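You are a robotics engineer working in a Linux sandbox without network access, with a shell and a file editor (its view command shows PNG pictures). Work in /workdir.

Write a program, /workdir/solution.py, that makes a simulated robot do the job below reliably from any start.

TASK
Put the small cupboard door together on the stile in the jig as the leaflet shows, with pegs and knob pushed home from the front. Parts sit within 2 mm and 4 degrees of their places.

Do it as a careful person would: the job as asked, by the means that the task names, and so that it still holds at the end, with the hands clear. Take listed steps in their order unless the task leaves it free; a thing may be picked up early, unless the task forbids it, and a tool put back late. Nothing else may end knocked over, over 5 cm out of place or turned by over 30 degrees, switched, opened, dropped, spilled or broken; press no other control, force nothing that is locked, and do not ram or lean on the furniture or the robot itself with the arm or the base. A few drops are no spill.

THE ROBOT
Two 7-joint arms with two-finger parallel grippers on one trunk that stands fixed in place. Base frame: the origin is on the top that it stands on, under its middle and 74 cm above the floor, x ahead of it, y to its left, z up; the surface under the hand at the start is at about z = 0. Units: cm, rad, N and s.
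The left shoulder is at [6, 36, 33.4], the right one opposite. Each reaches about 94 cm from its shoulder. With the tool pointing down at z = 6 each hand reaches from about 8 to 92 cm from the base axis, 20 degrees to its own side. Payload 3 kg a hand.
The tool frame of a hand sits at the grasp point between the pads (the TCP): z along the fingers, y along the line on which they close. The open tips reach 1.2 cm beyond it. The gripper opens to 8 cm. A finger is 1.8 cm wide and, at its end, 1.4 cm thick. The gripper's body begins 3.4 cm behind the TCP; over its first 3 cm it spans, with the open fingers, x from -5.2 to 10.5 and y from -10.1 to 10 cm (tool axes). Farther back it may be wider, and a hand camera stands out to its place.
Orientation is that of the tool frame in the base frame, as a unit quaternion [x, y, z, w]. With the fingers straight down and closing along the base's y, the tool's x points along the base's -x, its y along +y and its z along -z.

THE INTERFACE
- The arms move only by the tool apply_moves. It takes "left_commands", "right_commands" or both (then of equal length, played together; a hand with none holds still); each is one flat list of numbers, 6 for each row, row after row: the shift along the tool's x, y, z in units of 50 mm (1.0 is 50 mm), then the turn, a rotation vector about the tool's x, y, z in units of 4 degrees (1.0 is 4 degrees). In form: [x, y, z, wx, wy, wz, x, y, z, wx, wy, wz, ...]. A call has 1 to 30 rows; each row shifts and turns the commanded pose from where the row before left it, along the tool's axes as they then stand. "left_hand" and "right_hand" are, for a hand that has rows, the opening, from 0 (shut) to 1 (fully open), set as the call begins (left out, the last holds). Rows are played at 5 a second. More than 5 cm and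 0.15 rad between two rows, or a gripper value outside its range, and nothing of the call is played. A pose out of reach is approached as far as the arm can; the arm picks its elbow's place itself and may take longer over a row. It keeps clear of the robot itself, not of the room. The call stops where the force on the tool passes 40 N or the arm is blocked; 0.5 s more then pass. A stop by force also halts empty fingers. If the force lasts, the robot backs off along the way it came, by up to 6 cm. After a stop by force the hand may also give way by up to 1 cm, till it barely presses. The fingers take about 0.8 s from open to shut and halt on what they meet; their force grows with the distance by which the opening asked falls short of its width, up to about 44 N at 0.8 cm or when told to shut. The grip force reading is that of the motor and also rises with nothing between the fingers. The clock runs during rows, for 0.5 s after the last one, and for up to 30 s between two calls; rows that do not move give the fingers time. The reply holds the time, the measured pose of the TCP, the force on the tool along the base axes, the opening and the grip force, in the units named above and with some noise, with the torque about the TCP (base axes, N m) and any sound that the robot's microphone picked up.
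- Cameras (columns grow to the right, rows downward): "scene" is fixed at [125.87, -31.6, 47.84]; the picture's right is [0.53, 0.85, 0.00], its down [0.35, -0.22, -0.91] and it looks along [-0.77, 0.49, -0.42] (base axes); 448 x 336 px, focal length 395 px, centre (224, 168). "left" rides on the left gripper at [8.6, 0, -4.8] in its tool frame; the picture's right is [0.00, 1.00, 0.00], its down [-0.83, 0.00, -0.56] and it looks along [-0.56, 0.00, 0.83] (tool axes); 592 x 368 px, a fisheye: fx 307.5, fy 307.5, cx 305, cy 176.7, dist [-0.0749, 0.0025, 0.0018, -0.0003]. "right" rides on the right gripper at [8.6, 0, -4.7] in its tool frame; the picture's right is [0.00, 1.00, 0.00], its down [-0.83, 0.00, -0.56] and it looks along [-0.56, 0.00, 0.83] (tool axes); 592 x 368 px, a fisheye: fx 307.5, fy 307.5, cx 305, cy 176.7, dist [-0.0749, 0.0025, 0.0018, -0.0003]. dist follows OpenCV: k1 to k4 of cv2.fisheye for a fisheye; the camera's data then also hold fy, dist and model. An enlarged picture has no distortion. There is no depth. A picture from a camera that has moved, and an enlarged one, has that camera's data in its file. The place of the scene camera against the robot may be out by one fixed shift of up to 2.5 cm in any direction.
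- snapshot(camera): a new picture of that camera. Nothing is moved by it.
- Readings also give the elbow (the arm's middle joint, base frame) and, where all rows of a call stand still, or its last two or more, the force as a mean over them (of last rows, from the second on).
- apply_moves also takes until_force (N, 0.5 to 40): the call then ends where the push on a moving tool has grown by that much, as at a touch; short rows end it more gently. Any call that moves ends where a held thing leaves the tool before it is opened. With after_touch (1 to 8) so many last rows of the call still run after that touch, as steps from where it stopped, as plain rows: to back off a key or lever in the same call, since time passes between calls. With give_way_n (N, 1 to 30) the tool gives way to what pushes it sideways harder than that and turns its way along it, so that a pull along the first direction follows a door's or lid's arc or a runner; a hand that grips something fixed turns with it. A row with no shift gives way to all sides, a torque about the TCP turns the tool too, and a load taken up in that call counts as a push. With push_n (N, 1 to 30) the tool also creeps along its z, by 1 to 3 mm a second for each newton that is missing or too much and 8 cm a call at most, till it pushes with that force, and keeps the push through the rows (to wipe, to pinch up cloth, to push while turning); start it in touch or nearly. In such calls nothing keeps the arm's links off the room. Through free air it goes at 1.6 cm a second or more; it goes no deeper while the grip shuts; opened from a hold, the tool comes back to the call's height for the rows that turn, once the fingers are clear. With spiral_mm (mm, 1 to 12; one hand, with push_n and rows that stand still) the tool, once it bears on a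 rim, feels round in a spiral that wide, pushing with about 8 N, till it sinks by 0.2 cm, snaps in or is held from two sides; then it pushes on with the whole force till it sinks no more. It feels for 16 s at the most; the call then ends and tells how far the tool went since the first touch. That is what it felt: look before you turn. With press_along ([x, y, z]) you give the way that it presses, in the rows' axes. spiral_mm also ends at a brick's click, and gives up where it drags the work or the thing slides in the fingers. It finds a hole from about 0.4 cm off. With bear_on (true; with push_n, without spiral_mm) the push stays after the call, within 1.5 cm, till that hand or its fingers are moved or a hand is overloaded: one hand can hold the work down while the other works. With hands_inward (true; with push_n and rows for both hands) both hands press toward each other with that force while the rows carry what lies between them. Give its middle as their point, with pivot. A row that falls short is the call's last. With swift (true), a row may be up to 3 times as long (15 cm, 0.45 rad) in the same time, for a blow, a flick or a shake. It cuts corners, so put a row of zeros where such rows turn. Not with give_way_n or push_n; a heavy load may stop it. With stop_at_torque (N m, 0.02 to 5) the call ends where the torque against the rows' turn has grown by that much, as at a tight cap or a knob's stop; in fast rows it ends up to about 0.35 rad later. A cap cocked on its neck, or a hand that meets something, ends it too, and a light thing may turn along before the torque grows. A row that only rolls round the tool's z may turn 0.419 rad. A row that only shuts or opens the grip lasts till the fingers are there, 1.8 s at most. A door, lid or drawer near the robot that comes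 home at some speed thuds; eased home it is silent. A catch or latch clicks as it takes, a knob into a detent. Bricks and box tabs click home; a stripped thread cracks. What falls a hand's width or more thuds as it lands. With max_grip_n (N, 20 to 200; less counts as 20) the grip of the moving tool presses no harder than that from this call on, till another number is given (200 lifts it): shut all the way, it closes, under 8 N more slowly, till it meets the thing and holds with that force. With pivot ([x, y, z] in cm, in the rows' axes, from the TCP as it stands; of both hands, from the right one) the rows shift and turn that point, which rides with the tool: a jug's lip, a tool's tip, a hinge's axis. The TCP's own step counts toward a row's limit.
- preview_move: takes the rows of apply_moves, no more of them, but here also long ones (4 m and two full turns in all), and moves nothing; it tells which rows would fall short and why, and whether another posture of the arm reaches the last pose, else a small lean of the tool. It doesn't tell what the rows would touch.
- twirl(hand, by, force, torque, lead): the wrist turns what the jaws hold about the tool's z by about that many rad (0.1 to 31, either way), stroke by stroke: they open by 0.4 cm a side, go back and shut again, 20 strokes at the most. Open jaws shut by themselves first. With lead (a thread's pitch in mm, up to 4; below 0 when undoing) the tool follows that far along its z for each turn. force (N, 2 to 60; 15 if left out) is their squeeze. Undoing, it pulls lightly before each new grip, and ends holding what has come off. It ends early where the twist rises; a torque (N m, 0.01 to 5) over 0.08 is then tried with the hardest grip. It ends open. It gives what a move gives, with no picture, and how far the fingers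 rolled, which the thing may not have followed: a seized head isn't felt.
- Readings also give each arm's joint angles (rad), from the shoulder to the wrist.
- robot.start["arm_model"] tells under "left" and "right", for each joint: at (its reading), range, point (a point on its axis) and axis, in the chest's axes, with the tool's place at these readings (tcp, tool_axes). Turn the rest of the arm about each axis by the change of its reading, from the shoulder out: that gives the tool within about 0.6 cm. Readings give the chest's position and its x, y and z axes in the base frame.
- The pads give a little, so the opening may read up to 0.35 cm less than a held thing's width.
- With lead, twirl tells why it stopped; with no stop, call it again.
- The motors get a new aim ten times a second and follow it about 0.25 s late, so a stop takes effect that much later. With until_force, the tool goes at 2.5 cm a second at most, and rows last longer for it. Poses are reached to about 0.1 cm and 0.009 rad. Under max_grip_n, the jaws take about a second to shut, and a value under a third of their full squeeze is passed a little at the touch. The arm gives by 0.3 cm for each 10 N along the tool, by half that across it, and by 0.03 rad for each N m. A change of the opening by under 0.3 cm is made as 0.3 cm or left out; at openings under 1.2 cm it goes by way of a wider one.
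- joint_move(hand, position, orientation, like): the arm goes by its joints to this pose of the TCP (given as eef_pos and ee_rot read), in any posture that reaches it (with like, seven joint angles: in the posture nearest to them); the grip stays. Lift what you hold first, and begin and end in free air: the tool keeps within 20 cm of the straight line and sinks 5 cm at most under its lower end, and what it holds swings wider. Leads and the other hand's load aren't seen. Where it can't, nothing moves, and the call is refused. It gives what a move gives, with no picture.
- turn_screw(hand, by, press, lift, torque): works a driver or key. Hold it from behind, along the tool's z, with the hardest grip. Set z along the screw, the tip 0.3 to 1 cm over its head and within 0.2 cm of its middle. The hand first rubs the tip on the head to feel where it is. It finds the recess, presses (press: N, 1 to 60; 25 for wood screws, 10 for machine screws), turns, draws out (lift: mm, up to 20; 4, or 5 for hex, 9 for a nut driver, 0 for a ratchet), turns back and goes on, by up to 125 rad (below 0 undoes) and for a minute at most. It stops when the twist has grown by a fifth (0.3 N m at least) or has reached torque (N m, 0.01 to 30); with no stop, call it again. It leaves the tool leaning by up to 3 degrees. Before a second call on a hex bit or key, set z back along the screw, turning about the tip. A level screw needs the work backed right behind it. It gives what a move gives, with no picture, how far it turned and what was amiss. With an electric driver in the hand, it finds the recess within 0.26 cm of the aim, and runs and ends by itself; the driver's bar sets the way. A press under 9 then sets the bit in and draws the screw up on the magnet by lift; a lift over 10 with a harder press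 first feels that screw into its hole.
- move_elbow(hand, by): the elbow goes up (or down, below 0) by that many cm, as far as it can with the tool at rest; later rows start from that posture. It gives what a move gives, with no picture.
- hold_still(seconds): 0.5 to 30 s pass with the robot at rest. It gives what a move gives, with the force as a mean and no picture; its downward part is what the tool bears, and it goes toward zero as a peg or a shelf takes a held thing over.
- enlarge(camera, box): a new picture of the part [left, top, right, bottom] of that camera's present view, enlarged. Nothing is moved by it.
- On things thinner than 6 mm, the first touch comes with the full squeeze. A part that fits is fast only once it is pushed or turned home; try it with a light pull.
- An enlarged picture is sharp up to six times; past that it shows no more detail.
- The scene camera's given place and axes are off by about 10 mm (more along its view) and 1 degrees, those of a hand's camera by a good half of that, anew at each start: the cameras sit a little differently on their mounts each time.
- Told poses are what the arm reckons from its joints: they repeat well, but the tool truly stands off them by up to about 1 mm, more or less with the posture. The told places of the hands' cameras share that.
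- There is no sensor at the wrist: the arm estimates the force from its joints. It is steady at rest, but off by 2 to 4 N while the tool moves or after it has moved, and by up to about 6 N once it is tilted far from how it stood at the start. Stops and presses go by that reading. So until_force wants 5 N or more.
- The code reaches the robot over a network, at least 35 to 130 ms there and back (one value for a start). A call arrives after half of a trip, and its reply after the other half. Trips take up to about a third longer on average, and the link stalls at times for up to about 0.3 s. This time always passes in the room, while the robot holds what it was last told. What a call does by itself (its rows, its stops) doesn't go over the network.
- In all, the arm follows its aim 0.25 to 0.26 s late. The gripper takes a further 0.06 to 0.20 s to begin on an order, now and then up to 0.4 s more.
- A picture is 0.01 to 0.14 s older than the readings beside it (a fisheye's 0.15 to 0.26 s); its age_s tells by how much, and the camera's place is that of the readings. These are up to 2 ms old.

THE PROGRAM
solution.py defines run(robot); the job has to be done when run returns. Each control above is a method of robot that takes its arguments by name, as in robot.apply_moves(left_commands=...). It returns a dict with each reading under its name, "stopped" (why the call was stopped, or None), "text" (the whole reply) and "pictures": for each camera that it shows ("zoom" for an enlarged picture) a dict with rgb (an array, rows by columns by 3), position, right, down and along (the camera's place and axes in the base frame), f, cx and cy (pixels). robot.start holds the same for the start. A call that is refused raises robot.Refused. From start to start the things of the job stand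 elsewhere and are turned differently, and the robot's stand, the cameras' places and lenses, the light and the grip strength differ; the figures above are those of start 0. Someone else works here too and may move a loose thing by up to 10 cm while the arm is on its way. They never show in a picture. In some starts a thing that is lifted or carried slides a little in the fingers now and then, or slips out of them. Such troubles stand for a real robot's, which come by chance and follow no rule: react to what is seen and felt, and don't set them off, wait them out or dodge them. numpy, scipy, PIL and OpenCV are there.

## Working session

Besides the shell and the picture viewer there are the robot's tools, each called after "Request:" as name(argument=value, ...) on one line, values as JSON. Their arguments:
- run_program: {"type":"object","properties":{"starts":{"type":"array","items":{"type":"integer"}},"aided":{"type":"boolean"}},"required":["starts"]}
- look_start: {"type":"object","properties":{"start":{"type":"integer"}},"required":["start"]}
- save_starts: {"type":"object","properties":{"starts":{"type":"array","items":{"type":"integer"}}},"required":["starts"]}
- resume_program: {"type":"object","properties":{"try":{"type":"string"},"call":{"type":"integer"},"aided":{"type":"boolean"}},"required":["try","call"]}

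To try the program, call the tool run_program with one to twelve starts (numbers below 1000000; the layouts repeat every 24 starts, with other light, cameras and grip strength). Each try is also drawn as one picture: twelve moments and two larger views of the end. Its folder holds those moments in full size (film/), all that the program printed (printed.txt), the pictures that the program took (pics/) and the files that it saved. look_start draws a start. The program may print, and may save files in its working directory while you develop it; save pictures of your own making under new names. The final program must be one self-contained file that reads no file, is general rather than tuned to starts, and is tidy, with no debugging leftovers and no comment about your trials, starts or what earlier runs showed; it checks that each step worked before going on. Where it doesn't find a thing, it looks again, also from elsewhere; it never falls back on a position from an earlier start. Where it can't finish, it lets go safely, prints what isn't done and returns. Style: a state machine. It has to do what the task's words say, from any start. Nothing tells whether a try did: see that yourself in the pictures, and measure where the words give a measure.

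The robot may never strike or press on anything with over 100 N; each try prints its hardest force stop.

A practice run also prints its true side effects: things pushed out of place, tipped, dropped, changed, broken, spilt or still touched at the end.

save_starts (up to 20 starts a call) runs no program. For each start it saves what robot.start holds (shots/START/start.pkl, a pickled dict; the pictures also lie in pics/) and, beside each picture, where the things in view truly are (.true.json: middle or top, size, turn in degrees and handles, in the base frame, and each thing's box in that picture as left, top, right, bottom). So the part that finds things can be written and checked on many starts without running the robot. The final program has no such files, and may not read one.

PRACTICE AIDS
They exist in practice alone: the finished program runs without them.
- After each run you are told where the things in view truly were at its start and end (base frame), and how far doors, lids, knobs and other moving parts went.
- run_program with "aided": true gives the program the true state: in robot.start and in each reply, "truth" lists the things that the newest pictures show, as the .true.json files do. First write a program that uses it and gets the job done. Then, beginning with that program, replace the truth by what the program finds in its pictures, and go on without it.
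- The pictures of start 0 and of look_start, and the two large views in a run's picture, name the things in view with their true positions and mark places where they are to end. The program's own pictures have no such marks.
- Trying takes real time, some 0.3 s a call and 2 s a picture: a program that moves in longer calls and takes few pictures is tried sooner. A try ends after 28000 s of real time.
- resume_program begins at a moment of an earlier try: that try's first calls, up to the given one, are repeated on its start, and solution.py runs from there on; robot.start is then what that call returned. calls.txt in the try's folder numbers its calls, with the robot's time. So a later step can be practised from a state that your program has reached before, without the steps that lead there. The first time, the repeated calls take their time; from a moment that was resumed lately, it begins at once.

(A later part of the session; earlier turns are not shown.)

```bash
cd /workdir; cat src/e_robot.py src/h_door.py
```

```text
# ----------------------------------------------------------------------------
# The arms: clearance, paths, moves and pictures
# ----------------------------------------------------------------------------
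class Trouble(Exception):
    """A step did not work."""


class NoWay(Trouble):
    """An arm cannot get to where it should."""


class Arm(Body):
    """One arm. As a body it is its tool frame, on which a held part rides."""

    def __init__(self, name, model, chest):
        super().__init__(name, None, np.eye(4))
        self.name, self.chain = name, Chain(model, chest)
        self.lens = Lens()
        self.q, self.gap, self.force = self.chain.at, 8.0, np.zeros(3)
        self.aim = None                       # the pose last commanded, from which rows go on
        self.load, self.hold = None, None     # the part in the hand, and how it was taken
        shoulder, _, upper, elbow, wrist, _, flange = self.chain.points
        bend, side, back = self.chain.axes[3], self.chain.axes[5], -self.chain.tool[:3, 2]
        fore = self.chain.axes[4] * np.sign(self.chain.axes[4] @ (wrist - elbow))
        balls = [(1, shoulder + s * (upper - shoulder), 6.3) for s in (0.45, 0.7, 0.95)]
        balls += [(2, elbow + s * bend, 5.8) for s in (-6, 0, 6)]
        balls += [(4, wrist - s * fore + t * side, r) for s, t, r in
                  ((35, 0, 5.8), (29, 0, 5.8), (23, 0, 5.6), (18, 5, 4.6), (12, 8, 4), (6, 9, 4), (0, 8, 5.2))]
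        balls += [(5, wrist + s * side, 5.2) for s in (-1, 3)]
        balls += [(5, flange + s * back, 4.8) for s in (7.5, 11, 14.5)]
        self.ball_links, self.ball_points, self.ball_radii = (np.array(c) for c in zip(*balls))
        self.column = Boxes.span(both(8, shoulder[0]), both(8, shoulder[1]), (0, shoulder[2] + 6))
        self.column += Boxes.span((shoulder[0] - 16, shoulder[0] + 9), both(10, shoulder[1]), (0, 14))

    def balls(self, links):
        m = links[:, self.ball_links]
        return np.einsum("nkab,kb->nka", m[..., :3, :3], self.ball_points) + m[..., :3, 3]

    def limbs(self, q=None, swell=0.9):
        """Boxes round the links."""
        links = self.chain.links(self.q if q is None else q)
        poses = links[0, self.ball_links].copy()
        poses[:, :3, 3] = self.balls(links)[0]
        return Boxes(poses, swell * self.ball_radii[:, None] * np.ones(3))

    @property
    def boxes(self):
        return (HAND + fingers(self.gap)).at(self.pose) + self.limbs()


class Rig:
    """The robot, and the bodies that it has to keep clear of."""

    def __init__(self, robot):
        self.robot, self.rng = robot, np.random.default_rng(1)
        start = robot.start
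        chest = pose(np.array(start["chest axes"]).T, start["chest position"])
        self.arms = self.left, self.right = [Arm(n, start["arm_model"][n], chest) for n in ("left", "right")]
        self.scene_lens = Lens()
        self.cameras = start["pictures"]
        self.room = (Boxes.span((-40, 140), both(120), (-20, 0)) + Boxes.span((-20, 3), both(3), (0, 110))
                     + Boxes.span((-40, 6), both(26), (0, 15)) + self.left.column + self.right.column)
        self.bodies, self.unseen = [], Boxes()
        self.read(start)
        for arm in self.arms:
            arm.aim = arm.pose

    def other(self, arm):
        return self.right if arm is self.left else self.left

    def read(self, reply):
        for arm in self.arms:
            if arm.name + "_eef_pos" in reply:
                arm.pose = pose(Rotation.from_quat(reply[arm.name + "_ee_rot"]).as_matrix(),
                                reply[arm.name + "_eef_pos"])
                arm.q = np.array(reply[arm.name + "_joint angles"])
                arm.gap = reply[arm.name + "_finger_gap"]
                arm.force = np.array(reply[arm.name + "_wrist_force"])
        return reply

    # -- clearance -----------------------------------------------------------
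    def obstacles(self, arm, ignore=(), alone=False):
        bodies = [b for b in self.bodies if b not in ignore and arm not in b.lineage()]
        return self.room + self.unseen + boxes_of(bodies) + (Boxes() if alone else self.other(arm).boxes.grown(1.0))

    def shell(self, arm, gap=None):
        """The hand with what it holds, in the tool frame."""
        boxes = HAND + fingers(arm.gap if gap is None else gap)
        return boxes + arm.load.shape.boxes.at(arm.load.place) if arm.load else boxes

    def clearance(self, arm, q, shell, obstacles):
        """How far hand and links stay from the obstacles in each posture; links count as 1.5 cm thicker."""
        links = arm.chain.links(q)
        tools, balls = links[:, 6] @ arm.chain.tool, arm.balls(links)
        gaps = obstacles.distances(balls[:, 2:].reshape(-1, 3)).min(axis=0).reshape(len(links), -1)
        gaps = (gaps - arm.ball_radii[2:]).min(axis=1) - 1.5
        own = np.einsum("nba,nkb->nka", tools[:, :3, :3], balls[:, :11] - tools[:, None, :3, 3])
        own = (shell + HAND).distances(own.reshape(-1, 3)).min(axis=0).reshape(len(links), -1) - arm.ball_radii[:11]
        return np.minimum(np.minimum(gaps, own.min(axis=1) - 0.5), shell.gaps(tools, obstacles))

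    def postures(self, arm, goals, tries=8):
        """Postures for each goal, (goals, tries, 7), and how awkward each is (inf where it falls short)."""
        goals = np.reshape(goals, (-1, 4, 4))
        chain = arm.chain
        seeds = np.tile(chain.at, (len(goals), tries, 1))
        way = goals[:, :3, 3] - 15 * goals[:, :3, 2] - chain.points[0]
        seeds[..., 0] = chain.axes[0, 2] * np.arctan2(way[:, 1], way[:, 0])[:, None]
        seeds[..., 1:6] = 0.5, 0, 1.8, 0, 1.2
        seeds[..., 6] = np.resize([0.8, -2.4, -0.8], tries)
        seeds[:, 4:, :6] += self.rng.normal(size=seeds[:, 4:, :6].shape) * [0.3, 0.2, 0.4, 0.2, 1.0, 0.4]
        seeds[:, 3] = arm.q
        q, ok = chain.solve(np.repeat(goals, tries, axis=0), seeds, 36, 0.08)
        cost = (4 * np.maximum(0.45 - chain.room(q), 0) + 0.8 * np.abs(q[:, 2]) + 0.2 * np.abs(q[:, 4])
                + 3 * np.maximum(0.85 - q[:, 3], 0) + 2 * np.maximum(0.35 - q[:, 5], 0))
        ok &= (chain.room(q) > 0.12) & (q[:, 3] > 0.6)
        return q.reshape(len(goals), tries, 7), np.where(ok, cost, np.inf).reshape(len(goals), tries)

    def reachable(self, arm, goals, shell, obstacles, margin, tries=8):
        """For each goal the best posture that is clear, and its awkwardness."""
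        q, cost = self.postures(arm, goals, tries)
        ok = np.isfinite(cost)
        if ok.any():
            cost[ok] = np.where(self.clearance(arm, q[ok], shell, obstacles) > margin, cost[ok], np.inf)
        best = (cost + 0.1 * norm(q - arm.q, axis=2)).argmin(axis=1)
        rows = np.arange(len(q))
        return q[rows, best], cost[rows, best]

    # -- moves ---------------------------------------------------------------
    def leg_is_clear(self, arm, a, b, shell, obstacles, margins, most):
        share = np.linspace(0, 1, 4 + int(np.abs(b - a) @ [30, 30, 20, 20, 10, 10, 5]))
        q = a + share[:, None] * (b - a)
        path = arm.chain.forward(q)[:, :3, 3]
        way = unit(path[-1] - path[0])
        along = np.clip((path - path[0]) @ way, 0, norm(path[-1] - path[0]))
        if (norm(path - path[0] - along[:, None] * way, axis=1).max() > 17
                or path[:, 2].min() < min(path[0, 2], path[-1, 2]) - 4):
            return False
        need = np.minimum(most, np.minimum(margins[0] + 0.1 * norm(path - path[0], axis=1),
                                           margins[1] + 0.1 * norm(path - path[-1], axis=1)))
        return all((self.clearance(arm, q[part], shell, obstacles) > need[part]).all()
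                   for part in (slice(2, None, 5), slice(None)))

    def route(self, arm, goal, barred):
        """Postures that lead to the goal posture in clear joint moves."""
        shell, obstacles = self.shell(arm), self.obstacles(arm)
        nodes = np.array([arm.q, goal])
        for count, most in ((0, 2.0), (20, 2.0), (40, 1.5), (60, 1.0)):
            if count:
                ends = arm.chain.forward(nodes[:2])
                shares = np.concatenate([[0, 1, 0, 1, 0, 1, 0.5, 0.5], self.rng.uniform(0, 1, count)])
                seeds = arm.q + shares[:, None] * (goal - arm.q)
                aims = arm.chain.forward(seeds)
                aims[:, :3, 3] = ends[0, :3, 3] + shares[:, None] * (ends[1, :3, 3] - ends[0, :3, 3])
                aims[:2] = ends @ shift(z=-4 - 0.1 * count)
                aims[2:8, 2, 3] += 6, 6, 16, 16, 8, 20
                aims[8:, :3, 3] += self.rng.normal(size=(count, 3)) * [7, 7, 0]
                aims[8:, 2, 3] = self.rng.uniform(22, 48, count)
                extra = arm.chain.solve(aims, seeds, 12)[0]
                extra = extra[(self.clearance(arm, extra, shell, obstacles) > 1.5) & (arm.chain.room(extra) > 0.1)]
                nodes = np.vstack([nodes, extra])
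            margins = np.minimum(most / 2, self.clearance(arm, nodes, shell, obstacles) - 0.25)
            costs = norm(nodes[:, None] - nodes[None], axis=2) + 1.0
            for a, b in barred:
                costs[np.ix_(norm(nodes - a, axis=1) < 0.1, norm(nodes - b, axis=1) < 0.1)] = np.inf
            clear = set()
            for _ in range(60):
                _, before = dijkstra(costs, indices=0, return_predecessors=True)
                if before[1] < 0:
                    break
                path = [1]
                while path[0]:
                    path.insert(0, before[path[0]])
                for a, b in zip(path, path[1:]):
                    if (a, b) not in clear and not self.leg_is_clear(arm, nodes[a], nodes[b], shell, obstacles,
                                                                     margins[[a, b]], most):
                        costs[a, b] = np.inf
                        break
                    clear.add((a, b))
                else:
                    return nodes[path[1:]]
        raise NoWay(f"no clear way for the {arm.name} arm")

    def travel(self, arm, goal):
        """Go through free air to the goal posture."""
        barred = []
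        for _ in range(5):
            for q in self.route(arm, goal, barred):
                aim = arm.chain.forward(q)[0]
                try:
                    reply = self.read(self.robot.joint_move(
                        hand=arm.name, position=aim[:3, 3].tolist(), like=q.tolist(),
                        orientation=Rotation.from_matrix(aim[:3, :3]).as_quat().tolist()))
                except self.robot.Refused:
                    barred.append((arm.q, q))
                    break
                arm.aim = aim
                if reply["stopped"] or apart(arm.pose, aim)[0] > 1:
                    arm.aim = arm.pose
                    raise Trouble(f"the {arm.name} arm was stopped on its way: {reply['stopped']}")
            else:
                self.read(self.robot.hold_still(seconds=0.7))
                return
        raise NoWay(f"the {arm.name} arm refuses every way")

    def go(self, arm, goal, margin=0.5):
        q, cost = self.reachable(arm, goal, self.shell(arm), self.obstacles(arm), margin, 24)
        if not np.isfinite(cost[0]):
            raise NoWay(f"out of the {arm.name} arm's reach")
        self.travel(arm, q[0])

    def play(self, arm, rows, **options):
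        """Play rows of shifts (cm) and turns (rad); the reply is that of the last call made."""
        rows = np.reshape(rows, (-1, 6))
        for some in np.split(rows, range(30, len(rows), 30)):
            options[arm.name + "_commands"] = (some / ([5.0] * 3 + [4 * DEG] * 3)).ravel().tolist()
            reply = self.read(self.robot.apply_moves(**options))
            start, arm.aim = arm.aim, functools.reduce(np.matmul, twist(some), arm.aim)
            if "row's line" in (reply["stopped"] or ""):
                way = arm.aim[:3, 3] - start[:3, 3]
                arm.aim = between(start, arm.aim, (arm.middle - start[:3, 3]) @ way / max(way @ way, 1e-6))
            elif reply["stopped"] or "push_n" in options:
                arm.aim = arm.pose
            log("aim?", arm.name, untwist(inv(arm.aim) @ arm.pose)) if apart(arm.aim, arm.pose)[0] > 0.15 and "until_force" not in options else None  # DBG
            if reply["stopped"]:
                break
        return reply

    @staticmethod
    def rows(start, goal, step):
        far, angle = apart(start, goal)
        count = max(1, math.ceil(far / step), math.ceil(angle / min(0.1, 0.08 * step)))
        marks = [between(start, goal, k / count) for k in range(count + 1)]
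        return [untwist(inv(a) @ b) for a, b in zip(marks, marks[1:])]

    def glide(self, arm, goal, step=1.5, **options):
        """Move the tool on a straight line, by so many cm a row. Tells whether nothing stopped it."""
        return not self.play(arm, self.rows(arm.aim, goal, step), **options)["stopped"]

    def settle(self, arm, goal, step=1.5):
        """Glide through free air, and see that the tool is there."""
        for _ in range(3):
            if not self.glide(arm, goal, step):
                raise Trouble(f"the {arm.name} hand met something")
            far, angle = apart(arm.pose, goal)
            if far < 0.14 and angle < 0.014:
                return
            arm.aim = arm.pose
        if far > 0.4 or angle > 0.04:
            raise Trouble(f"the {arm.name} hand falls short")

    def jaws(self, arm, gap, **options):
        self.play(arm, np.zeros((1, 6)), **{arm.name + "_hand": float(np.clip(gap / 8, 0, 1))}, **options)

    # -- pictures ------------------------------------------------------------
    def view_of(self, picture, arm):
        own = Boxes() if arm is None else (HAND.only([0]) + fingers(arm.gap)).at(arm.pose)
        others = boxes_of([a for a in self.arms if a is not arm])
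        return View(picture, arm.lens if arm else self.scene_lens, own.grown(0.12) + others, self.arms)

    def picture(self, arm, points):
        """An enlarged picture of the points by the arm's camera, or by the scene camera for None."""
        name = arm.name if arm else "scene"
        data = self.cameras[name]
        camera = arm.pose @ CAMERA_MOUNT @ arm.lens.fix if arm else View(data, self.scene_lens).pose
        p = carry(inv(camera), points)
        corners = np.clip(p[:, :2] / np.maximum(p[:, 2:], 0.5), -0.95, 0.95)
        corners = grid(*np.transpose([corners.min(axis=0), corners.max(axis=0)]))
        if arm:
            angle = np.arctan(norm(corners, axis=1))[:, None]
            corners = unit(corners) * angle * (1 + data["dist"][0] * angle ** 2)
        size = np.array(data["rgb"].shape[1::-1])
        pixels = corners * data["f"] + [data["cx"], data["cy"]]
        low, high = np.clip(pixels.min(axis=0), 0, size), np.clip(pixels.max(axis=0), 0, size)
        half = np.clip((high - low) / 2, size / 12, 190)
        middle = np.clip((low + high) / 2, np.minimum(half, size / 2), np.maximum(size - half, size / 2))
        box = np.concatenate([np.maximum(middle - half, 0), np.minimum(middle + half, size)])
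        return self.view_of(self.robot.enlarge(camera=name, box=box.round().astype(int).tolist())["pictures"]["zoom"], arm)

    def viewpoint(self, arm, target, eyes, penalties=None, unlike=()):
        """A clear posture from which the arm's camera, at one of the eyes, looks at the target.

        Cameras that are turned as in the views named by unlike count as worse.
        """
        goals, costs = [], []
        for k, eye in enumerate(eyes):
            aim = frame(target - eye, np.cross(target - eye, [0.6, 0.8, 0.01]), eye)
            for roll in np.arange(10) * math.pi / 5:
                camera = aim @ turn(Z, roll) @ turn(X, -0.08)
                goals.append(camera @ inv(CAMERA_MOUNT))
                costs.append((0 if penalties is None else penalties[k])
                             + sum(max(0, camera[:3, 1] @ v.told[:3, 1]) ** 2 for v in unlike))
        goals, costs = np.array(goals), np.array(costs, float)
        shell, obstacles = self.shell(arm), self.obstacles(arm)
        keep = (goals[:, 2, 2] < 0.2) & (shell.gaps(goals, obstacles) > 2)
        if not keep.any():
            return None, np.inf
        q, cost = self.reachable(arm, goals[keep], shell, obstacles, 1.5, 5)
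        cost += costs[keep] + 0.3 * norm(q - arm.q, axis=1)
        return q[cost.argmin()], cost.min()

    def park(self, arm, unless_above=np.inf):
        """Draw the arm back, high on its own side."""
        goal = frame(-Z, Y, arm.chain.points[0] * [1, 1.35, 0] + [33, 0, 46])
        if apart(arm.pose, goal)[0] > 3 and arm.middle[2] < unless_above:
            self.go(arm, goal)


# ----------------------------------------------------------------------------
# The door: its places in the leaflet's order, and the sorting of the rails
# ----------------------------------------------------------------------------
HALF_TURNS = [np.eye(4)] + [turn(axis, math.pi) for axis in (X, Y, Z)]
ROLLS = [turn(Y, a * DEG) for a in range(-90, 91, 15)]


# For each kind of part: its way in, how far it goes in, how far its leading end is ahead of its origin,
# the half size of a picture of that end, and a step aside from which its own hand's camera sees its place.
Fitting = collections.namedtuple("Fitting", "inward depth lead window aside")
FITTINGS = {"rail": Fitting(-Z, 2.4, 6.9, (4.5, 2, 3.5), (0, 0, 1)),
            "panel": Fitting(-Z, 11.95, 5.05, (6.5, 2, 4), (0, -2, 0)),
            "stile": Fitting(-Z, 2.4, 1.6, (13, 2, 4), (0, -5, 0)),
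            "peg": Fitting(Y, SHANK, SHANK, (2.5, 3, 2.5), (0, -1, 2.5)),
            "knob": Fitting(Y, SHANK, SHANK, (2.5, 3.5, 2.5), (0, -1, 3))}


class Slot:
    """The place of one part in the hinge stile's frame.

    The part may sit there in any of the turns, and goes into the parts in the host slots.
    """

    def __init__(self, name, kind, hinge, place, turns, hosts=()):
        self.name, self.kind, self.hinge, self.place, self.turns, self.hosts = name, kind, hinge, place, turns, hosts
        self.inward, self.depth, self.lead, self.window, self.aside = FITTINGS[kind]
        self.is_pin = turns is ROLLS
        self.corners = np.outer({"stile": JOINTS[::2], "panel": both(3.5)}.get(kind, [0]), X)
        self.viewing = 26 if kind == "stile" else 13 if self.is_pin else 18
        self.pinched = self.is_pin and bool(hosts)     # nothing backs the door up there
        self.part, self.plan, self.done, self.presses = None, None, False, 0

    @property
    def way(self):
        return self.hinge.pose[:3, :3] @ self.inward

    @property
    def mouth(self):
        """Where the part's leading end begins to go in."""
        return self.pose[:3, 3] + (self.lead - self.depth) * self.way

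    @property
    def pose(self):
        """The place, shifted and swung to suit the hosts as they now stand at its mouth."""
        hosts, mouth = [h for h in self.hosts if h.part], self.place[:3, 3] + (self.lead - self.depth) * self.inward
        if not hosts:
            return self.hinge.pose @ self.place
        spots = [mouth if self.is_pin else np.append(h.place[0, 3], mouth[1:]) for h in hosts]
        offs = np.array([carry(h.part.place @ inv(h.nearest(h.part.place)), s) - s for h, s in zip(hosts, spots)])
        along = np.array(spots)[:, 0] - mouth[0]
        swing = along @ offs[:, 1] / (along @ along + 10)
        offs[:, 1] -= swing * along
        middle = (offs.min(axis=0) + offs.max(axis=0)) / 2
        return self.hinge.pose @ shift(*mouth + middle) @ turn(Z, swing) @ shift(*-mouth) @ self.place

    def nearest(self, m, place=None):
        """The place in the one of its turns that is nearest to m."""
        place = self.place if place is None else place
        if self.is_pin:
            return frame(place[:3, 1], m[:3, 2], place[:3, 3]) @ frame(Y, Z, (0, 0, 0))
        return min((place @ t for t in self.turns), key=lambda p: apart(p, m)[1])


def door_steps(hinge):
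    middle = Slot("middle rail", "rail", hinge, shift(0, 0, 6.1), HALF_TURNS)
    ends = [Slot("end rail", "rail", hinge, shift(x, 0, 6.1) @ turn(Z, math.pi * (x > 0)), HALF_TURNS[:2])
            for x in JOINTS[::2]]
    panels = [Slot("panel", "panel", hinge, shift(x / 2, 0, 6.1), HALF_TURNS, (middle, end))
              for x, end in zip(JOINTS[::2], ends)]
    stile = Slot("knob stile", "stile", hinge, shift(0, 0, 12.2) @ turn(X, math.pi), HALF_TURNS[:1], [middle] + ends)
    pegs = [Slot("peg", "peg", hinge, shift(x, -1, z), ROLLS, hosts)
            for z, hosts in ((HOLE, ()), (12.2 - HOLE, (stile,))) for x in JOINTS[::2]]
    knob = Slot("knob", "knob", hinge, shift(0, -1, 12.2 - HOLE), ROLLS, (stile,))
    return [[middle], ends, panels, [stile], pegs, [knob]]


GROOVE_SPOTS = grid(np.linspace(-0.85, 0.85, 18), np.linspace(-3.8, 3.8, 20))


def side_points(rail, side):
    """Points across and along one of the rail's narrow sides: (across, along, 3)."""
    return carry(rail.pose, np.insert(GROOVE_SPOTS, 0, 1.65 * side, axis=1)).reshape(18, 20, 3)


def side_in_sight(rail, side, eye, screens):
    """Along the side, where the eye sees the whole of its breadth, and how squarely."""
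    points = side_points(rail, side)
    seen = ~screens.hide(eye, points.reshape(-1, 3)).reshape(18, 20).any(axis=0)
    sight = inv(rail.pose)[:3, :3] @ unit(eye - points.mean(axis=(0, 1)))
    return seen, side * sight[0]


def groove_evidence(view, rail, side, screens):
    """How much the view speaks for (up to 1) or against (down to -1) a groove: sharp steps across the side."""
    seen, square = side_in_sight(rail, side, view.eye, screens + view.robot_boxes)
    pixels, inside = view.project(side_points(rail, side))
    seen &= inside.all(axis=0)
    if seen.sum() < 6 or square < 0.35 or norm(pixels[0, 10] - pixels[-1, 10]) < 22:
        return 0.0
    profile = np.median(np.log(view.pick(view.light, pixels[:, seen]) + 8), axis=1)
    step = np.abs(profile[5:-3] - profile[3:-5]).max()
    log("groove", side, round(float(step), 2), round(square, 2), seen.sum())  # DBG
    return float(np.clip(math.log((step + 1e-3) / 0.19) / 0.6, -1, 1))


def sort_rails(rails):
    """The likeliest middle rail with the grooved side of each of the others, and the lead of that reading."""
    readings = []
    for middle in rails:
        ends = [r for r in rails if r is not middle]
        for sides in itertools.product((0, 1), repeat=len(ends)):
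            readings.append((middle.grooves.sum() + sum(r.grooves[s] for r, s in zip(ends, sides)),
                             middle, dict(zip(ends, sides))))
    readings.sort(key=lambda reading: -reading[0])
    return readings[0][1], readings[0][2], readings[0][0] - readings[1][0]
```

```bash
cd /workdir; cat src/f_find.py src/g_grips.py
```

```text
# ----------------------------------------------------------------------------
# Finding things
# ----------------------------------------------------------------------------
def on_table(places):
    """Poses from rows of x, y and turn."""
    places = np.atleast_2d(places)
    m = np.tile(np.eye(4), (len(places), 1, 1))
    m[:, 0, 0] = m[:, 1, 1] = np.cos(places[:, 2])
    m[:, 1, 0], m[:, 0, 1] = np.sin(places[:, 2]), -np.sin(places[:, 2])
    m[:, :2, 3] = places[:, :2]
    return m


def likeness(views, images, poses, points, pattern):
    """How well the images, read at the points of each pose, follow the pattern (-1 to 1)."""
    score = np.zeros(len(poses))
    for first in range(0, len(poses), 2000):
        part = poses[first:first + 2000]
        world = points @ part[:, :3, :3].transpose(0, 2, 1) + part[:, None, :3, 3]
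        total, weight = 0, 0.35 * len(points)
        for view, image in zip(views, images):
            pixels, seen = view.project(world)
            values = view.pick(image, pixels)
            count = np.maximum(seen.sum(axis=1), 1)
            a = (values - ((values * seen).sum(axis=1) / count)[:, None]) * seen
            b = (pattern - ((pattern * seen).sum(axis=1) / count)[:, None]) * seen
            total += count * (a * b).sum(axis=1) / np.sqrt(
                ((a * a).sum(axis=1) + 0.002 * count) * ((b * b).sum(axis=1) + 0.05 * count))
            weight += count
        score[first:first + 2000] = total / weight
    return score


def climb(score, places, spread, rng, rounds=7, width=20):
    """The best place near the most promising ones, and its score."""
    values = score(places)
    for k in range(rounds):
        best = np.argsort(-values)[:max(3, width - 4 * k)]
        trials = np.repeat(places[best], 30, axis=0)
        trials += rng.normal(size=trials.shape) * spread * 0.7 ** k
        places, values = np.vstack([places[best], trials]), np.concatenate([values[best], score(trials)])
    return places[values.argmax()], values.max()


def edge_maps(view, reach):
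    """For four directions, how near each pixel is to an edge across that direction (0 to 1)."""
    right, down = (cv2.Sobel(view.layers, cv2.CV_32F, k, 1 - k, scale=0.25) for k in (1, 0))
    maps = []
    for angle in np.arange(4) * math.pi / 4:
        across = norm(math.cos(angle) * right + math.sin(angle) * down, axis=2)
        aslant = norm(math.cos(angle) * down - math.sin(angle) * right, axis=2)
        edge = (across > FAINT + 0.015) & (across > 1.3 * aslant)
        maps.append(np.exp(-cv2.distanceTransform((~edge).astype(np.uint8), cv2.DIST_L2, 3) / reach))
    return np.array(maps)


def seek(views, body, pivot, spread, slack, around, rng):
    """Search round the body's pose, so far in the pivot's frame, and fit it where its edges match best.

    Returns the share of its edge points that lie on an edge.
    """
    start, screens, probes = body.pose, boxes_of(set(around) | {body}), []
    for view in views:
        points, normals = view.outline(body, screens, 80)
        if len(points) > 10:
            directions = np.round(np.arctan2(normals[:, 1], normals[:, 0]) / (math.pi / 4)).astype(int) % 4
            probes.append((view, points, directions, edge_maps(view, 0.15 * view.f / norm(body.middle - view.eye))))

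    def score(steps):
        poses, total = pivot @ twist(steps) @ inv(pivot) @ start, np.zeros(len(steps))
        for view, points, directions, maps in probes:
            pixels, seen = view.project(points @ poses[:, :3, :3].transpose(0, 2, 1) + poses[:, None, :3, 3])
            column, row = (np.where(seen[..., None], pixels, 0) + 0.5).astype(int).transpose(2, 0, 1)
            total += np.where(seen, maps[directions, row, column], 0.35).mean(axis=1)
        return total

    trials = []
    for wide in (0, 0.4, 1, 1):
        step = np.zeros(6)
        if wide:
            step, _ = climb(score, wide * rng.uniform(-1, 1, (2500, 6)) * spread, 0.1 * np.array(spread), rng, 5)
        body.pose = pivot @ twist(step) @ inv(pivot) @ start
        share, count = fit(views, {body: (pivot, slack)}, around, reach=(0.3, 0.15, 0.08), count=150)[body]
        trials.append((share * min(1, count / 40), body.pose))
        if trials[-1][0] > 0.82:
            break
    share, body.pose = max(trials, key=lambda trial: trial[0])
    log("seek", body.kind, [round(t[0], 2) for t in trials], untwist(inv(pivot) @ body.pose @ inv(start) @ pivot))  # DBG
    return share


def find_board(views, rng, near=None):
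    """The board's pose from its colours: blue within its rim, wood in the jig, cherry in the racks."""
    blue = np.vstack([grid(np.arange(-33, 34, 6), (-15, -5, 0, 10, 15), [DECK]),
                      grid((-33, 33), np.arange(-12, 13, 4), [DECK])])
    table = np.vstack([grid(np.arange(-33, 34, 4), (-19.5, 19.5), [DECK]),
                       grid((-37.5, 37.5), np.arange(-16, 17, 3), [DECK])])
    wood = np.vstack([grid(np.arange(-11, 12, 2), [5], [7.2]), grid(np.arange(-11, 12, 3), [-11], [3.4])])
    cherry = grid((23, 25, 27), (4, 11.5), (6, 9))
    points = np.vstack([blue, table, wood, cherry])
    pattern = np.repeat([-1.0, 0.2, 1.0, 2.0], [len(blue), len(table), len(wood), len(cherry)])
    images = [cv2.GaussianBlur(np.clip(v.warmth, -0.45, 0.3), (0, 0), v.f / 200) for v in views]
    if near is None:
        places = grid(np.arange(20, 85, 3.5), np.arange(-45, 46, 3.5), np.arange(0, 360, 7.5) * DEG)
    else:
        places = grid(np.arange(-12, 13, 2), np.arange(-12, 13, 2), np.arange(-12, 13, 3) * DEG)
        places += near[0, 3], near[1, 3], math.atan2(near[1, 0], near[0, 0])
    place, score = climb(lambda p: likeness(views, images, on_table(p), points, pattern),
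                         places, np.array([1.5, 1.5, 0.05]), rng)
    return on_table(place)[0], score


def find_leaflet(views, board, rng):
    """The leaflet behind the board: a white sheet against all that is round it."""
    rings = [np.vstack([grid(np.arange(-20, 21, 2), (-out, 29.7 + out), [0]),
                        grid((-21 - out, 21 + out), np.arange(1, 29, 2), [0])]) for out in (-1.2, -0.4, 0.4, 1.2)]
    points = carry(LEAFLET_SLOPE, np.vstack(rings))
    pattern = np.repeat([1.0, -1.0], len(points) // 2)
    images = [cv2.GaussianBlur(np.log(v.light + 12) + np.minimum(v.warmth, 0.08), (0, 0), v.f / 200) for v in views]
    places = grid(np.arange(-24, 25, 2), np.arange(14, 42, 1.5), np.arange(-30, 31, 4) * DEG)
    place, score = climb(lambda p: likeness(views, images, board.pose @ on_table(p), points, pattern),
                         places, np.array([1.0, 1.0, 0.03]), rng)
    return board.pose @ on_table(place)[0], score


class Hull:
    """Where in space all pictures show wood that belongs to no known body.

    The floor is as warm as wood, so only wood seen against the board, the table round it or,
    for less, the leaflet counts as proof.
    """

    def __init__(self, views, board, known):
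        self.views, self.board, self.maps = views, board, []
        self.solids = boxes_of(known) + Boxes.span(both(99), both(99), (-9, 0)).at(board.pose)
        raised = boxes_of([b for b in known if b.kind != "leaflet"])
        raised = raised.only(raised.halves[:, 0] < 30).grown(0.05)
        ground = Boxes.span((-56, 48), (-21, 36), (-0.1, 0)).at(board.pose)
        for view in views:
            shown = view.valid & ~view.covered(raised + view.robot_boxes)
            paper = view.covered(boxes_of([b for b in known if b.kind == "leaflet"]))
            pale = view.blue(board, known) + 0.26
            if (paper & shown).sum() > 2000:
                pale = np.where(paper, np.clip(np.percentile(view.warmth[paper & shown], 35), pale, pale + 0.08), pale)
            wood = np.clip((view.warmth - pale) / 0.1, 0, 1)
            doubt = np.log(0.2 + 0.8 * cv2.dilate(wood, np.ones((2, 2))))
            proof = np.where(paper, 0.3, view.covered(ground))
            self.maps.append((np.dstack([doubt, proof, np.ones_like(proof)]) * shown[..., None]).astype(np.float32))

    def at(self, points, enough=2):
        """How sure the pictures are of wood at each point (0 to 1), if so many proofs are enough."""
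        total = 0
        for view, image in zip(self.views, self.maps):
            pixels, seen = view.project(points)
            total = total + seen[..., None] * view.pick(image, pixels)
        return np.exp(total[..., 0]) * np.minimum(total[..., 1] / enough, 1) * np.clip((total[..., 2] - 1) / 2, 0, 1)

    def filling(self, poses, inner, outer=None):
        """How well a shape with these inner and outer points fills the hull at each pose."""
        spots = inner @ poses[:, :3, :3].transpose(0, 2, 1) + poses[:, None, :3, 3]
        if outer is None:
            return self.at(spots).mean(axis=1)
        flat = spots.reshape(-1, 3)
        near = self.solids.only(self.solids.distances(flat[::97]).min(axis=1) < 2)
        free = (near.distances(flat).min(axis=0, initial=1) > -0.05).reshape(spots.shape[:2])
        return (self.at(spots) * free).mean(axis=1) - 0.6 * self.filling(poses, outer)

    def lumps(self, near, within, step):
        """The connected parts of the hull within so far from a point, as lists of points, the surest first."""
        middle = carry(inv(self.board.pose), near)
        cells = [np.arange(max(m - within, low), min(m + within, high), step)
                 for m, low, high in zip(middle, (-52, -22), (46, 36))]
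        points = carry(self.board.pose, np.stack(np.meshgrid(*cells, np.arange(0.5, 16, step)), axis=-1))
        inside = self.at(points) > 0.4
        inside[inside] = self.solids.distances(points[inside]).min(axis=0) > 0.25
        labels, count = ndimage.label(inside, np.ones((3, 3, 3)))
        return sorted((points[labels == k + 1] for k in range(count)),
                      key=lambda lump: -np.sort(self.at(lump, len(self.views)))[-50:].sum())

    def guesses(self, shape, lump, rng):
        """The likeliest poses of the shape in a lump."""
        inner, outer = shape.probes(0.2, 60), shape.probes(-0.6, 40)
        seeds = rng.permutation(lump)[:200]
        poses = np.tile(TURNS, (len(seeds), 1, 1))
        poses[:, :3, 3] = np.repeat(seeds, len(TURNS), axis=0)
        poses = poses[np.argsort(-self.filling(poses, 0.8 * inner[:3]))[:5000]]
        poses = poses[np.argsort(-self.filling(poses, inner[:20]))[:800]]
        scores, found = self.filling(poses, inner, outer), []
        for _ in range(4):
            start = poses[scores.argmax()]
            scores[(norm(poses[:, :3, 3] - start[:3, 3], axis=1) < 0.3 * norm(inner[0]))
                   & (np.abs(np.einsum("nab,ab->nb", poses[:, :3, :3], start[:3, :3])).min(axis=1) > 0.8)] = -1
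            best, score = climb(lambda p: self.filling(start @ twist(p), inner, outer), np.zeros((1, 6)),
                                np.array([0.4, 0.4, 0.4, 0.1, 0.1, 0.1]), rng, 6, 4)
            if score > 0.35:
                found.append(start @ twist(best))
        return found


TURNS = np.array([turn(Z, a) @ m for a in np.arange(0, 360, 12) * DEG for m in (np.eye(4), turn(X, 90 * DEG), turn(Y, 90 * DEG))]
                 + [pose(m) for m in Rotation.random(200, 1).as_matrix()])


def levelled(m):
    """The pose tipped so that its most upright axis is plumb."""
    axis = m[:3, np.abs(m[2, :3]).argmax()]
    tip = Rotation.align_vectors([np.sign(axis[2]) * Z], [axis])[0].as_matrix()
    return pose(tip @ m[:3, :3], m[:3, 3])


def find_part(kind, shape, views, board, known, rng, near, within):
    """The pose of a shape, lying anyhow so far from a point, that the known bodies do not account for; or None."""
    extent = np.ptp(shape.edges[:, 0], axis=0)
    step, hull = min(1.0, 0.2 * extent.max()), Hull(views, board, known)
    lumps = [lump for lump in hull.lumps(near, within, step) if len(lump) * step ** 3 > 0.12 * extent.prod()]
    best, found = 0.62, None
    for lump in lumps[:1] + lumps[:2] + lumps[:4] + lumps[:2]:
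        for m in hull.guesses(shape, lump, rng):
            for start in (m, levelled(m), levelled(m) @ turn(np.eye(3)[extent.argmax()], 90 * DEG)):
                body = Body(kind, shape, start)
                share, count = fit(views, {body: [0.6, 0.6, 0.6, 0.15, 0.15, 0.15]}, known,
                                   reach=(0.7, 0.35, 0.15), count=60)[body]
                share *= min(1, count / 120)
                if share > best and shape.boxes.gaps(body.pose[None], hull.solids)[0] > -0.4:
                    best, found = share, body.pose
            if best > 0.8:
                log("find", kind, round(best, 2))  # DBG
                return found
    log("find weak", kind, round(best, 2))  # DBG
    return found


# ----------------------------------------------------------------------------
# Ways to hold each kind of part, and the choice among them
# ----------------------------------------------------------------------------
TIP = 1.2      # how far the fingertips reach beyond the tool's origin


class Grips:
    """Tool poses in a part's frame that close on one width, each with a cost.

    Grips that are not sure, being shallow or skewed, only serve to lay a part down elsewhere.
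    """

    def __init__(self, shape, width, rows, sure=True):
        held = np.array([row[0] @ flip for row in rows for flip in (np.eye(4), turn(Z, math.pi))])
        costs = np.repeat([row[1] for row in rows], 2)
        keep = HAND.gaps(held, shape.boxes) > 0.25
        self.width, self.sure, self.tools, self.costs = width, sure, held[keep], costs[keep]


def pinch(closing, angle, at):
    """The tool at a point, closing along one axis and turned about it from pointing down."""
    return shift(*at) @ turn(closing, angle) @ frame(-Z, closing, (0, 0, 0))


def rail_grips():
    wide, flat, skewed, tenon = [], [], [], []
    for angle in np.arange(0, 360, 15) * DEG:
        side = np.sign(round(math.sin(angle), 3))
        for z, back in itertools.product((-3.8, -2, 0, 2, 3.8), (0, 0.45, 0.7) if side else (0,)):
            cost = 0.5 * back + 0.03 * z * z
            wide.append((pinch(X, angle, (0, -side * back, z)), cost))
            flat.append((pinch(Y, angle, (side * 1.4 * back, 0, z)), cost))
    for side, roll in itertools.product((-1, 1), np.array([-24, -16, -11, -6, 0, 6, 11, 16, 24]) * DEG):
        for rows, closing, up, top, half, spots, bites in (
                (skewed, X, Y, 1.0, 1.6, (-3.8, -2, 0, 2, 3.8), (0.5, 0.75, 1.1)),
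                (skewed, Y, X, 1.6, 1.0, (-3.8, -2, 0, 2, 3.8), (0.6, 1.1)),
                (tenon, X, Y, 0.4, 1.0, (-6.0, 6.0), (0.5, 0.75))):
            for z, bite in itertools.product(spots, bites):
                height = top - bite + TIP * math.cos(roll) - half * math.sin(abs(roll))
                taken = turn(Z, roll) @ frame(-side * up, closing, (0, 0, 0))
                rows.append((moved(taken, side * height * up + z * Z), 0.03 * z * z + 4 * abs(roll) + 2 / bite, 2 * half))
    return [Grips(RAIL, 3.2, wide), Grips(RAIL, 2.0, flat)] + [
        Grips(RAIL, width, [row[:2] for row in skewed + tenon if row[2] == width], sure=False) for width in (2.0, 3.2)]


def panel_grips():
    return [Grips(PANEL, 1.3, [(turn(Y, half) @ pinch(Y, angle, (x, 0, z)), abs(angle) + 0.4 * abs(x) + z - 3)
                               for half, x, z, angle in grid((0, math.pi), (-1, 0, 1), (3, 3.6), np.arange(-30, 31, 10) * DEG)])]


def stile_grips():
    def rows(spots, angles):
        return [(pinch(Y, math.pi + a * DEG, (x, 0, -0.4)), abs(a) * DEG + 0.2 * abs(x)) for x, a in grid(spots, angles)]

    return [Grips(KNOB_STILE, 2.0, rows((-3, 0, 3), range(-30, 31, 15))),
            Grips(KNOB_STILE, 2.0, rows((-12, -10, -8, -6, 6, 8, 10, 12), range(-75, 76, 15)), sure=False)]


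def pin_grips(shape, width, middle):
    """The fingers' foremost corner stays just behind the shoulder, a little beyond the axis."""
    costed = []
    for roll, tilt in itertools.product(np.arange(0, 360, 15) * DEG, np.array([0, 10, 20, 30, 35, 40, 50, 60]) * DEG):
        ahead, under = 0.9 * math.cos(tilt) + 1.2 * math.sin(tilt), 1.2 * math.cos(tilt) - 0.9 * math.sin(tilt)
        costed.append((turn(Y, roll) @ pinch(X, tilt, (0, middle - ahead, under - max(0.15, 0.45 - 1.4 * tilt))), 0.0))
    return [Grips(shape, width, costed)]


class Part(Body):
    """A loose part of the door."""

    KINDS = {"stile": (KNOB_STILE, stile_grips()), "panel": (PANEL, panel_grips()), "rail": (RAIL, rail_grips()),
             "knob": (KNOB, pin_grips(KNOB, 2.2, -0.5)), "peg": (PEG, pin_grips(PEG, 1.3, 0.0))}

    def __init__(self, kind, place, base=None):
        shape, self.grips = self.KINDS[kind]
        super().__init__(kind, shape, place, base)
        self.slot, self.rest = None, place     # its slot in the door, and where on the board it was last at rest
        self.grooves = np.zeros(2)            # evidence of a groove on a rail's -x and +x side
        self.moves = 0                        # how often it has been laid elsewhere


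BACK = 7.0     # how far behind a grip the hand starts and ends
LIFT = 6.0     # how far a part is lifted
Hold = collections.namedtuple("Hold", "cost width gap tool sure")
Plan = collections.namedtuple("Plan", "cost arm hold target q_pick q_place")


def room_along(shell, tools, obstacles, *paths):
    """The least clearance of the shell at the poses and on straight paths from them."""
    room = shell.gaps(tools, obstacles)
    for path, share in itertools.product(paths, (0.2, 0.5, 1.0)):
        live = room > -0.4
        poses = tools[live].copy()
        poses[:, :3, 3] += share * np.broadcast_to(path, (len(tools), 3))[live]
        room[live] = np.minimum(room[live], shell.gaps(poses, obstacles))
    return room


def postures_along(rig, arm, tools, paths, obstacles):
    """For each tool pose, the posture at the end of its first path and how awkward it is (inf if out of reach)."""
    q, cost = rig.reachable(arm, tools, Boxes(), obstacles, 0.0, 6)
    cost += 0.05 * norm(q - arm.q, axis=1)
    for path in paths[::-1]:
        goals = tools.copy()
        goals[:, :3, 3] += path
        outer, ok = arm.chain.solve(goals, q, 12)
        ok &= (arm.chain.room(outer) > 0.12) & (outer[:, 3] > 0.55)
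        cost[~(ok & (rig.clearance(arm, outer, Boxes(), obstacles) > 0))] = np.inf
    return outer, cost


def holds_for(part, obstacles, sure):
    """The ways to take the part where it lies."""
    holds = []
    if room_along(part.shape.boxes, moved(part.pose, 0.5 * Z)[None], obstacles, LIFT * Z)[0] < -0.3:
        return holds
    for grips in part.grips:
        left = np.full(len(grips.costs), grips.sure or not sure)
        for spare, extra in ((2.2, 0), (1.4, 0.3), (0.8, 0.8)):
            gap = min(8.0, grips.width + spare)
            picks = part.pose @ grips.tools[left]
            room = room_along(HAND.grown(0.25) + fingers(gap), picks, obstacles, -BACK * picks[:, :3, 2], LIFT * Z)
            room[fingers(gap).gaps(grips.tools[left], part.shape.boxes) < 0.15] = 0
            for k, free in zip(np.nonzero(left)[0], room):
                if free > 0.12:
                    cost = grips.costs[k] + extra + 1.5 * max(0.4 - free, 0)
                    holds.append(Hold(cost, grips.width, gap, grips.tools[k], grips.sure))
                    left[k] = False
    return holds


def choose(rig, part, targets, arrival, liking=None, sure=True):
    """The best plan that takes the part to one of the target poses, the last stretch being arrival; or None.

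    liking gives a further cost from the tool poses and the targets.
    """
    obstacles = rig.room + boxes_of([b for b in rig.bodies if b is not part])
    held = part.base in rig.arms
    holds = [part.base.hold._replace(tool=inv(part.place))] if held else holds_for(part, obstacles, sure)
    if not holds or not len(targets):
        return None
    h, t = grid(range(len(holds)), range(len(targets))).astype(int).T
    targets = np.asarray(targets)
    picks = (part.pose @ np.array([hold.tool for hold in holds]))[h]
    places = targets[t] @ np.array([hold.tool for hold in holds])[h]
    widths, costs = np.array([(hold.width, hold.cost) for hold in holds])[h].T
    costs += liking(places, targets[t]) if liking else 0
    for width in set(widths):
        live = (widths == width) & (places[:, 2, 2] < 0.3) & np.isfinite(costs)
        room = room_along(HAND.grown(0.25) + fingers(width + 0.9), places[live], obstacles,
                          -BACK * places[live, :3, 2], -arrival)
        costs[live] += np.where(room > 0.05, 1.5 * np.maximum(0.4 - room, 0), np.inf)
    order = [k for k in np.argsort(costs) if np.isfinite(costs[k]) and places[k, 2, 2] < 0.3]
    best = None
    for first in range(0, min(len(order), 600), 50):
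        batch = order[first:first + 50]
        if best and costs[batch[0]] + 0.8 > best.cost:
            break
        for arm in [part.base] if held else rig.arms:
            q_pick, one = np.tile(arm.q, (len(batch), 1)), 0
            if not held:
                q_pick, one = postures_along(rig, arm, picks[batch], [-BACK * picks[batch, :3, 2], LIFT * Z], obstacles)
            q_place, two = postures_along(rig, arm, places[batch], [-arrival, -BACK * places[batch, :3, 2]], obstacles)
            total = costs[batch] + one + two + 0.1 * norm(q_pick - q_place, axis=1)
            k = total.argmin()
            if total[k] < (best.cost if best else np.inf):
                best = Plan(total[k], arm, holds[h[batch[k]]], targets[t[batch[k]]], q_pick[k], q_place[k])
    return best


def free_spots(rig, board, rail):
    """Poses of a rail lying flat on the board with room for a leaning hand, the roomiest and nearest first."""
    obstacles = rig.room + boxes_of([b for b in rig.bodies if b is not rail])
    obstacles = obstacles.only(obstacles.poses[:, 2, 3] + obstacles.halves[:, 2] > DECK + 0.5)
    places = grid(np.arange(-33, 22, 1.5), np.arange(-14, 15, 2), np.arange(0, 180, 15) * DEG)
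    spots = board.pose @ on_table(places) @ shift(z=DECK + 1) @ turn(X, 90 * DEG)
    spots = spots[RAIL.boxes.gaps(spots, obstacles) > 1.2]
    ends = np.stack([carry(inv(board.pose), (spots @ shift(z=z))[:, :3, 3]) for z in (-3, 3)])
    spots = spots[(np.abs(ends[..., :2]) < [34, 15.5]).all(axis=(0, 2))]
    room = np.zeros(len(spots))
    for grip in (pinch(X, -60 * DEG, (0, 0.7, 0)), pinch(X, -120 * DEG, (0, 0.7, 0)) @ turn(Z, math.pi)):
        room += np.clip((HAND + fingers(5.4)).gaps(spots @ grip, obstacles), -0.2, 1.0)
    order = np.argsort(0.02 * norm(spots[:, :3, 3] - rail.middle, axis=1) - room)
    chosen = []
    for spot in spots[order[room[order] > 0.3]]:
        if len(chosen) < 8 and all(norm(spot[:3, 3] - c[:3, 3]) > 5 or abs(spot[:3, 2] @ c[:3, 2]) < 0.8 for c in chosen):
            chosen.append(spot)
    return chosen


Slide = collections.namedtuple("Slide", "cost arm tool target q")
PRESS_GAP = 3.6


def choose_slide(rig, board, rail):
    """A plan to press on a lying rail with both fingertips and slide it to where it can be taken; or None."""
    obstacles = rig.room + boxes_of([b for b in rig.bodies if b is not rail])
    start, level = rail.pose, np.abs(rail.pose[2, :2]).argmax()
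    if abs(start[2, level]) < 0.98:
        return None
    half, up = (1.6, 1.0)[level], np.sign(start[2, level]) * np.eye(3)[level]
    walls = obstacles.only(obstacles.poses[:, 2, 3] + obstacles.halves[:, 2] > start[2, 3] - half + 0.5)
    moves = grid(np.arange(-30, 31, 2), np.arange(-8, 9), np.arange(-60, 61, 15) * DEG)
    moves[:, :2] = moves[:, :2] @ board.pose[:2, :2].T

    def along(moves, share):
        return shift(*rail.middle) @ on_table(share * moves) @ shift(*-rail.middle) @ start

    def borne(poses):
        spots = np.abs(carry(inv(board.pose), [(poses @ shift(z=z))[:, :3, 3] for z in (-2.5, 2.5)])[..., :2])
        return (np.minimum([35, 17] - spots, 1.5).min(axis=(0, 2)) if start[2, 3] - half > DECK / 2
                else np.minimum([50, 34] - spots, 1.5).min(axis=(0, 2)))

    shares = np.linspace(1, 0.1, 10)
    free, firm = RAIL.boxes.gaps(start[None], walls)[0], borne(start[None])[0]
    for share in shares:
        poses = along(moves, share)
        moves = moves[(RAIL.boxes.gaps(poses, walls) > min(0.6, free - 0.1 + 0.7 * share))
                      & (borne(poses) > min(1.0, firm - 0.1))]
    grips = [frame(-up, side * np.eye(3)[1 - level], 0.45 * up + z * Z) for side in (-1, 1) for z in (-3.5, 0, 3.5)]
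    room = np.sum([np.clip((HAND + fingers(5.4)).gaps(along(moves, 1) @ g, obstacles), 0, 0.6) for g in grips], axis=0)
    costs = 0.1 * norm(moves[:, :2], axis=1) + 2 * np.abs(moves[:, 2]) - room
    order = [k for k in np.argsort(costs) if room[k] > 0.9][:80]
    moves, costs, plans = moves[order], costs[order], []
    for side, lean, arm in itertools.product((-1, 1), (0, -0.25, 0.25, -0.5, 0.5), rig.arms):
        tool = frame(-up, side * Z, half * up) @ turn(Y, lean) @ shift(-0.9 * np.sign(lean), 0, -TIP)
        shell = HAND + fingers(PRESS_GAP)
        if not len(moves) or room_along(shell, (start @ tool)[None], obstacles, -BACK * (start @ tool)[:3, 2])[0] < 0.5:
            continue
        q, cost = postures_along(rig, arm, (start @ tool)[None], [-BACK * (start @ tool)[:3, 2]], obstacles)
        total, now = costs + cost[0] + 2 * abs(lean), np.repeat(q, len(moves), axis=0)
        for share in shares[::-1]:
            live = np.isfinite(total)
            if live.any():
                now[live], ok = arm.chain.solve(along(moves[live], share) @ tool, now[live], 10)
                ok &= (arm.chain.room(now[live]) > 0.12) & (rig.clearance(arm, now[live], shell, obstacles) > 0.5)
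                total[live] += np.where(ok, 0, np.inf)
        k = total.argmin()
        if np.isfinite(total[k]):
            plans.append(Slide(total[k], arm, tool, along(moves[k:k + 1], 1)[0], q[0]))
    return min(plans, key=lambda plan: plan.cost, default=None)
```

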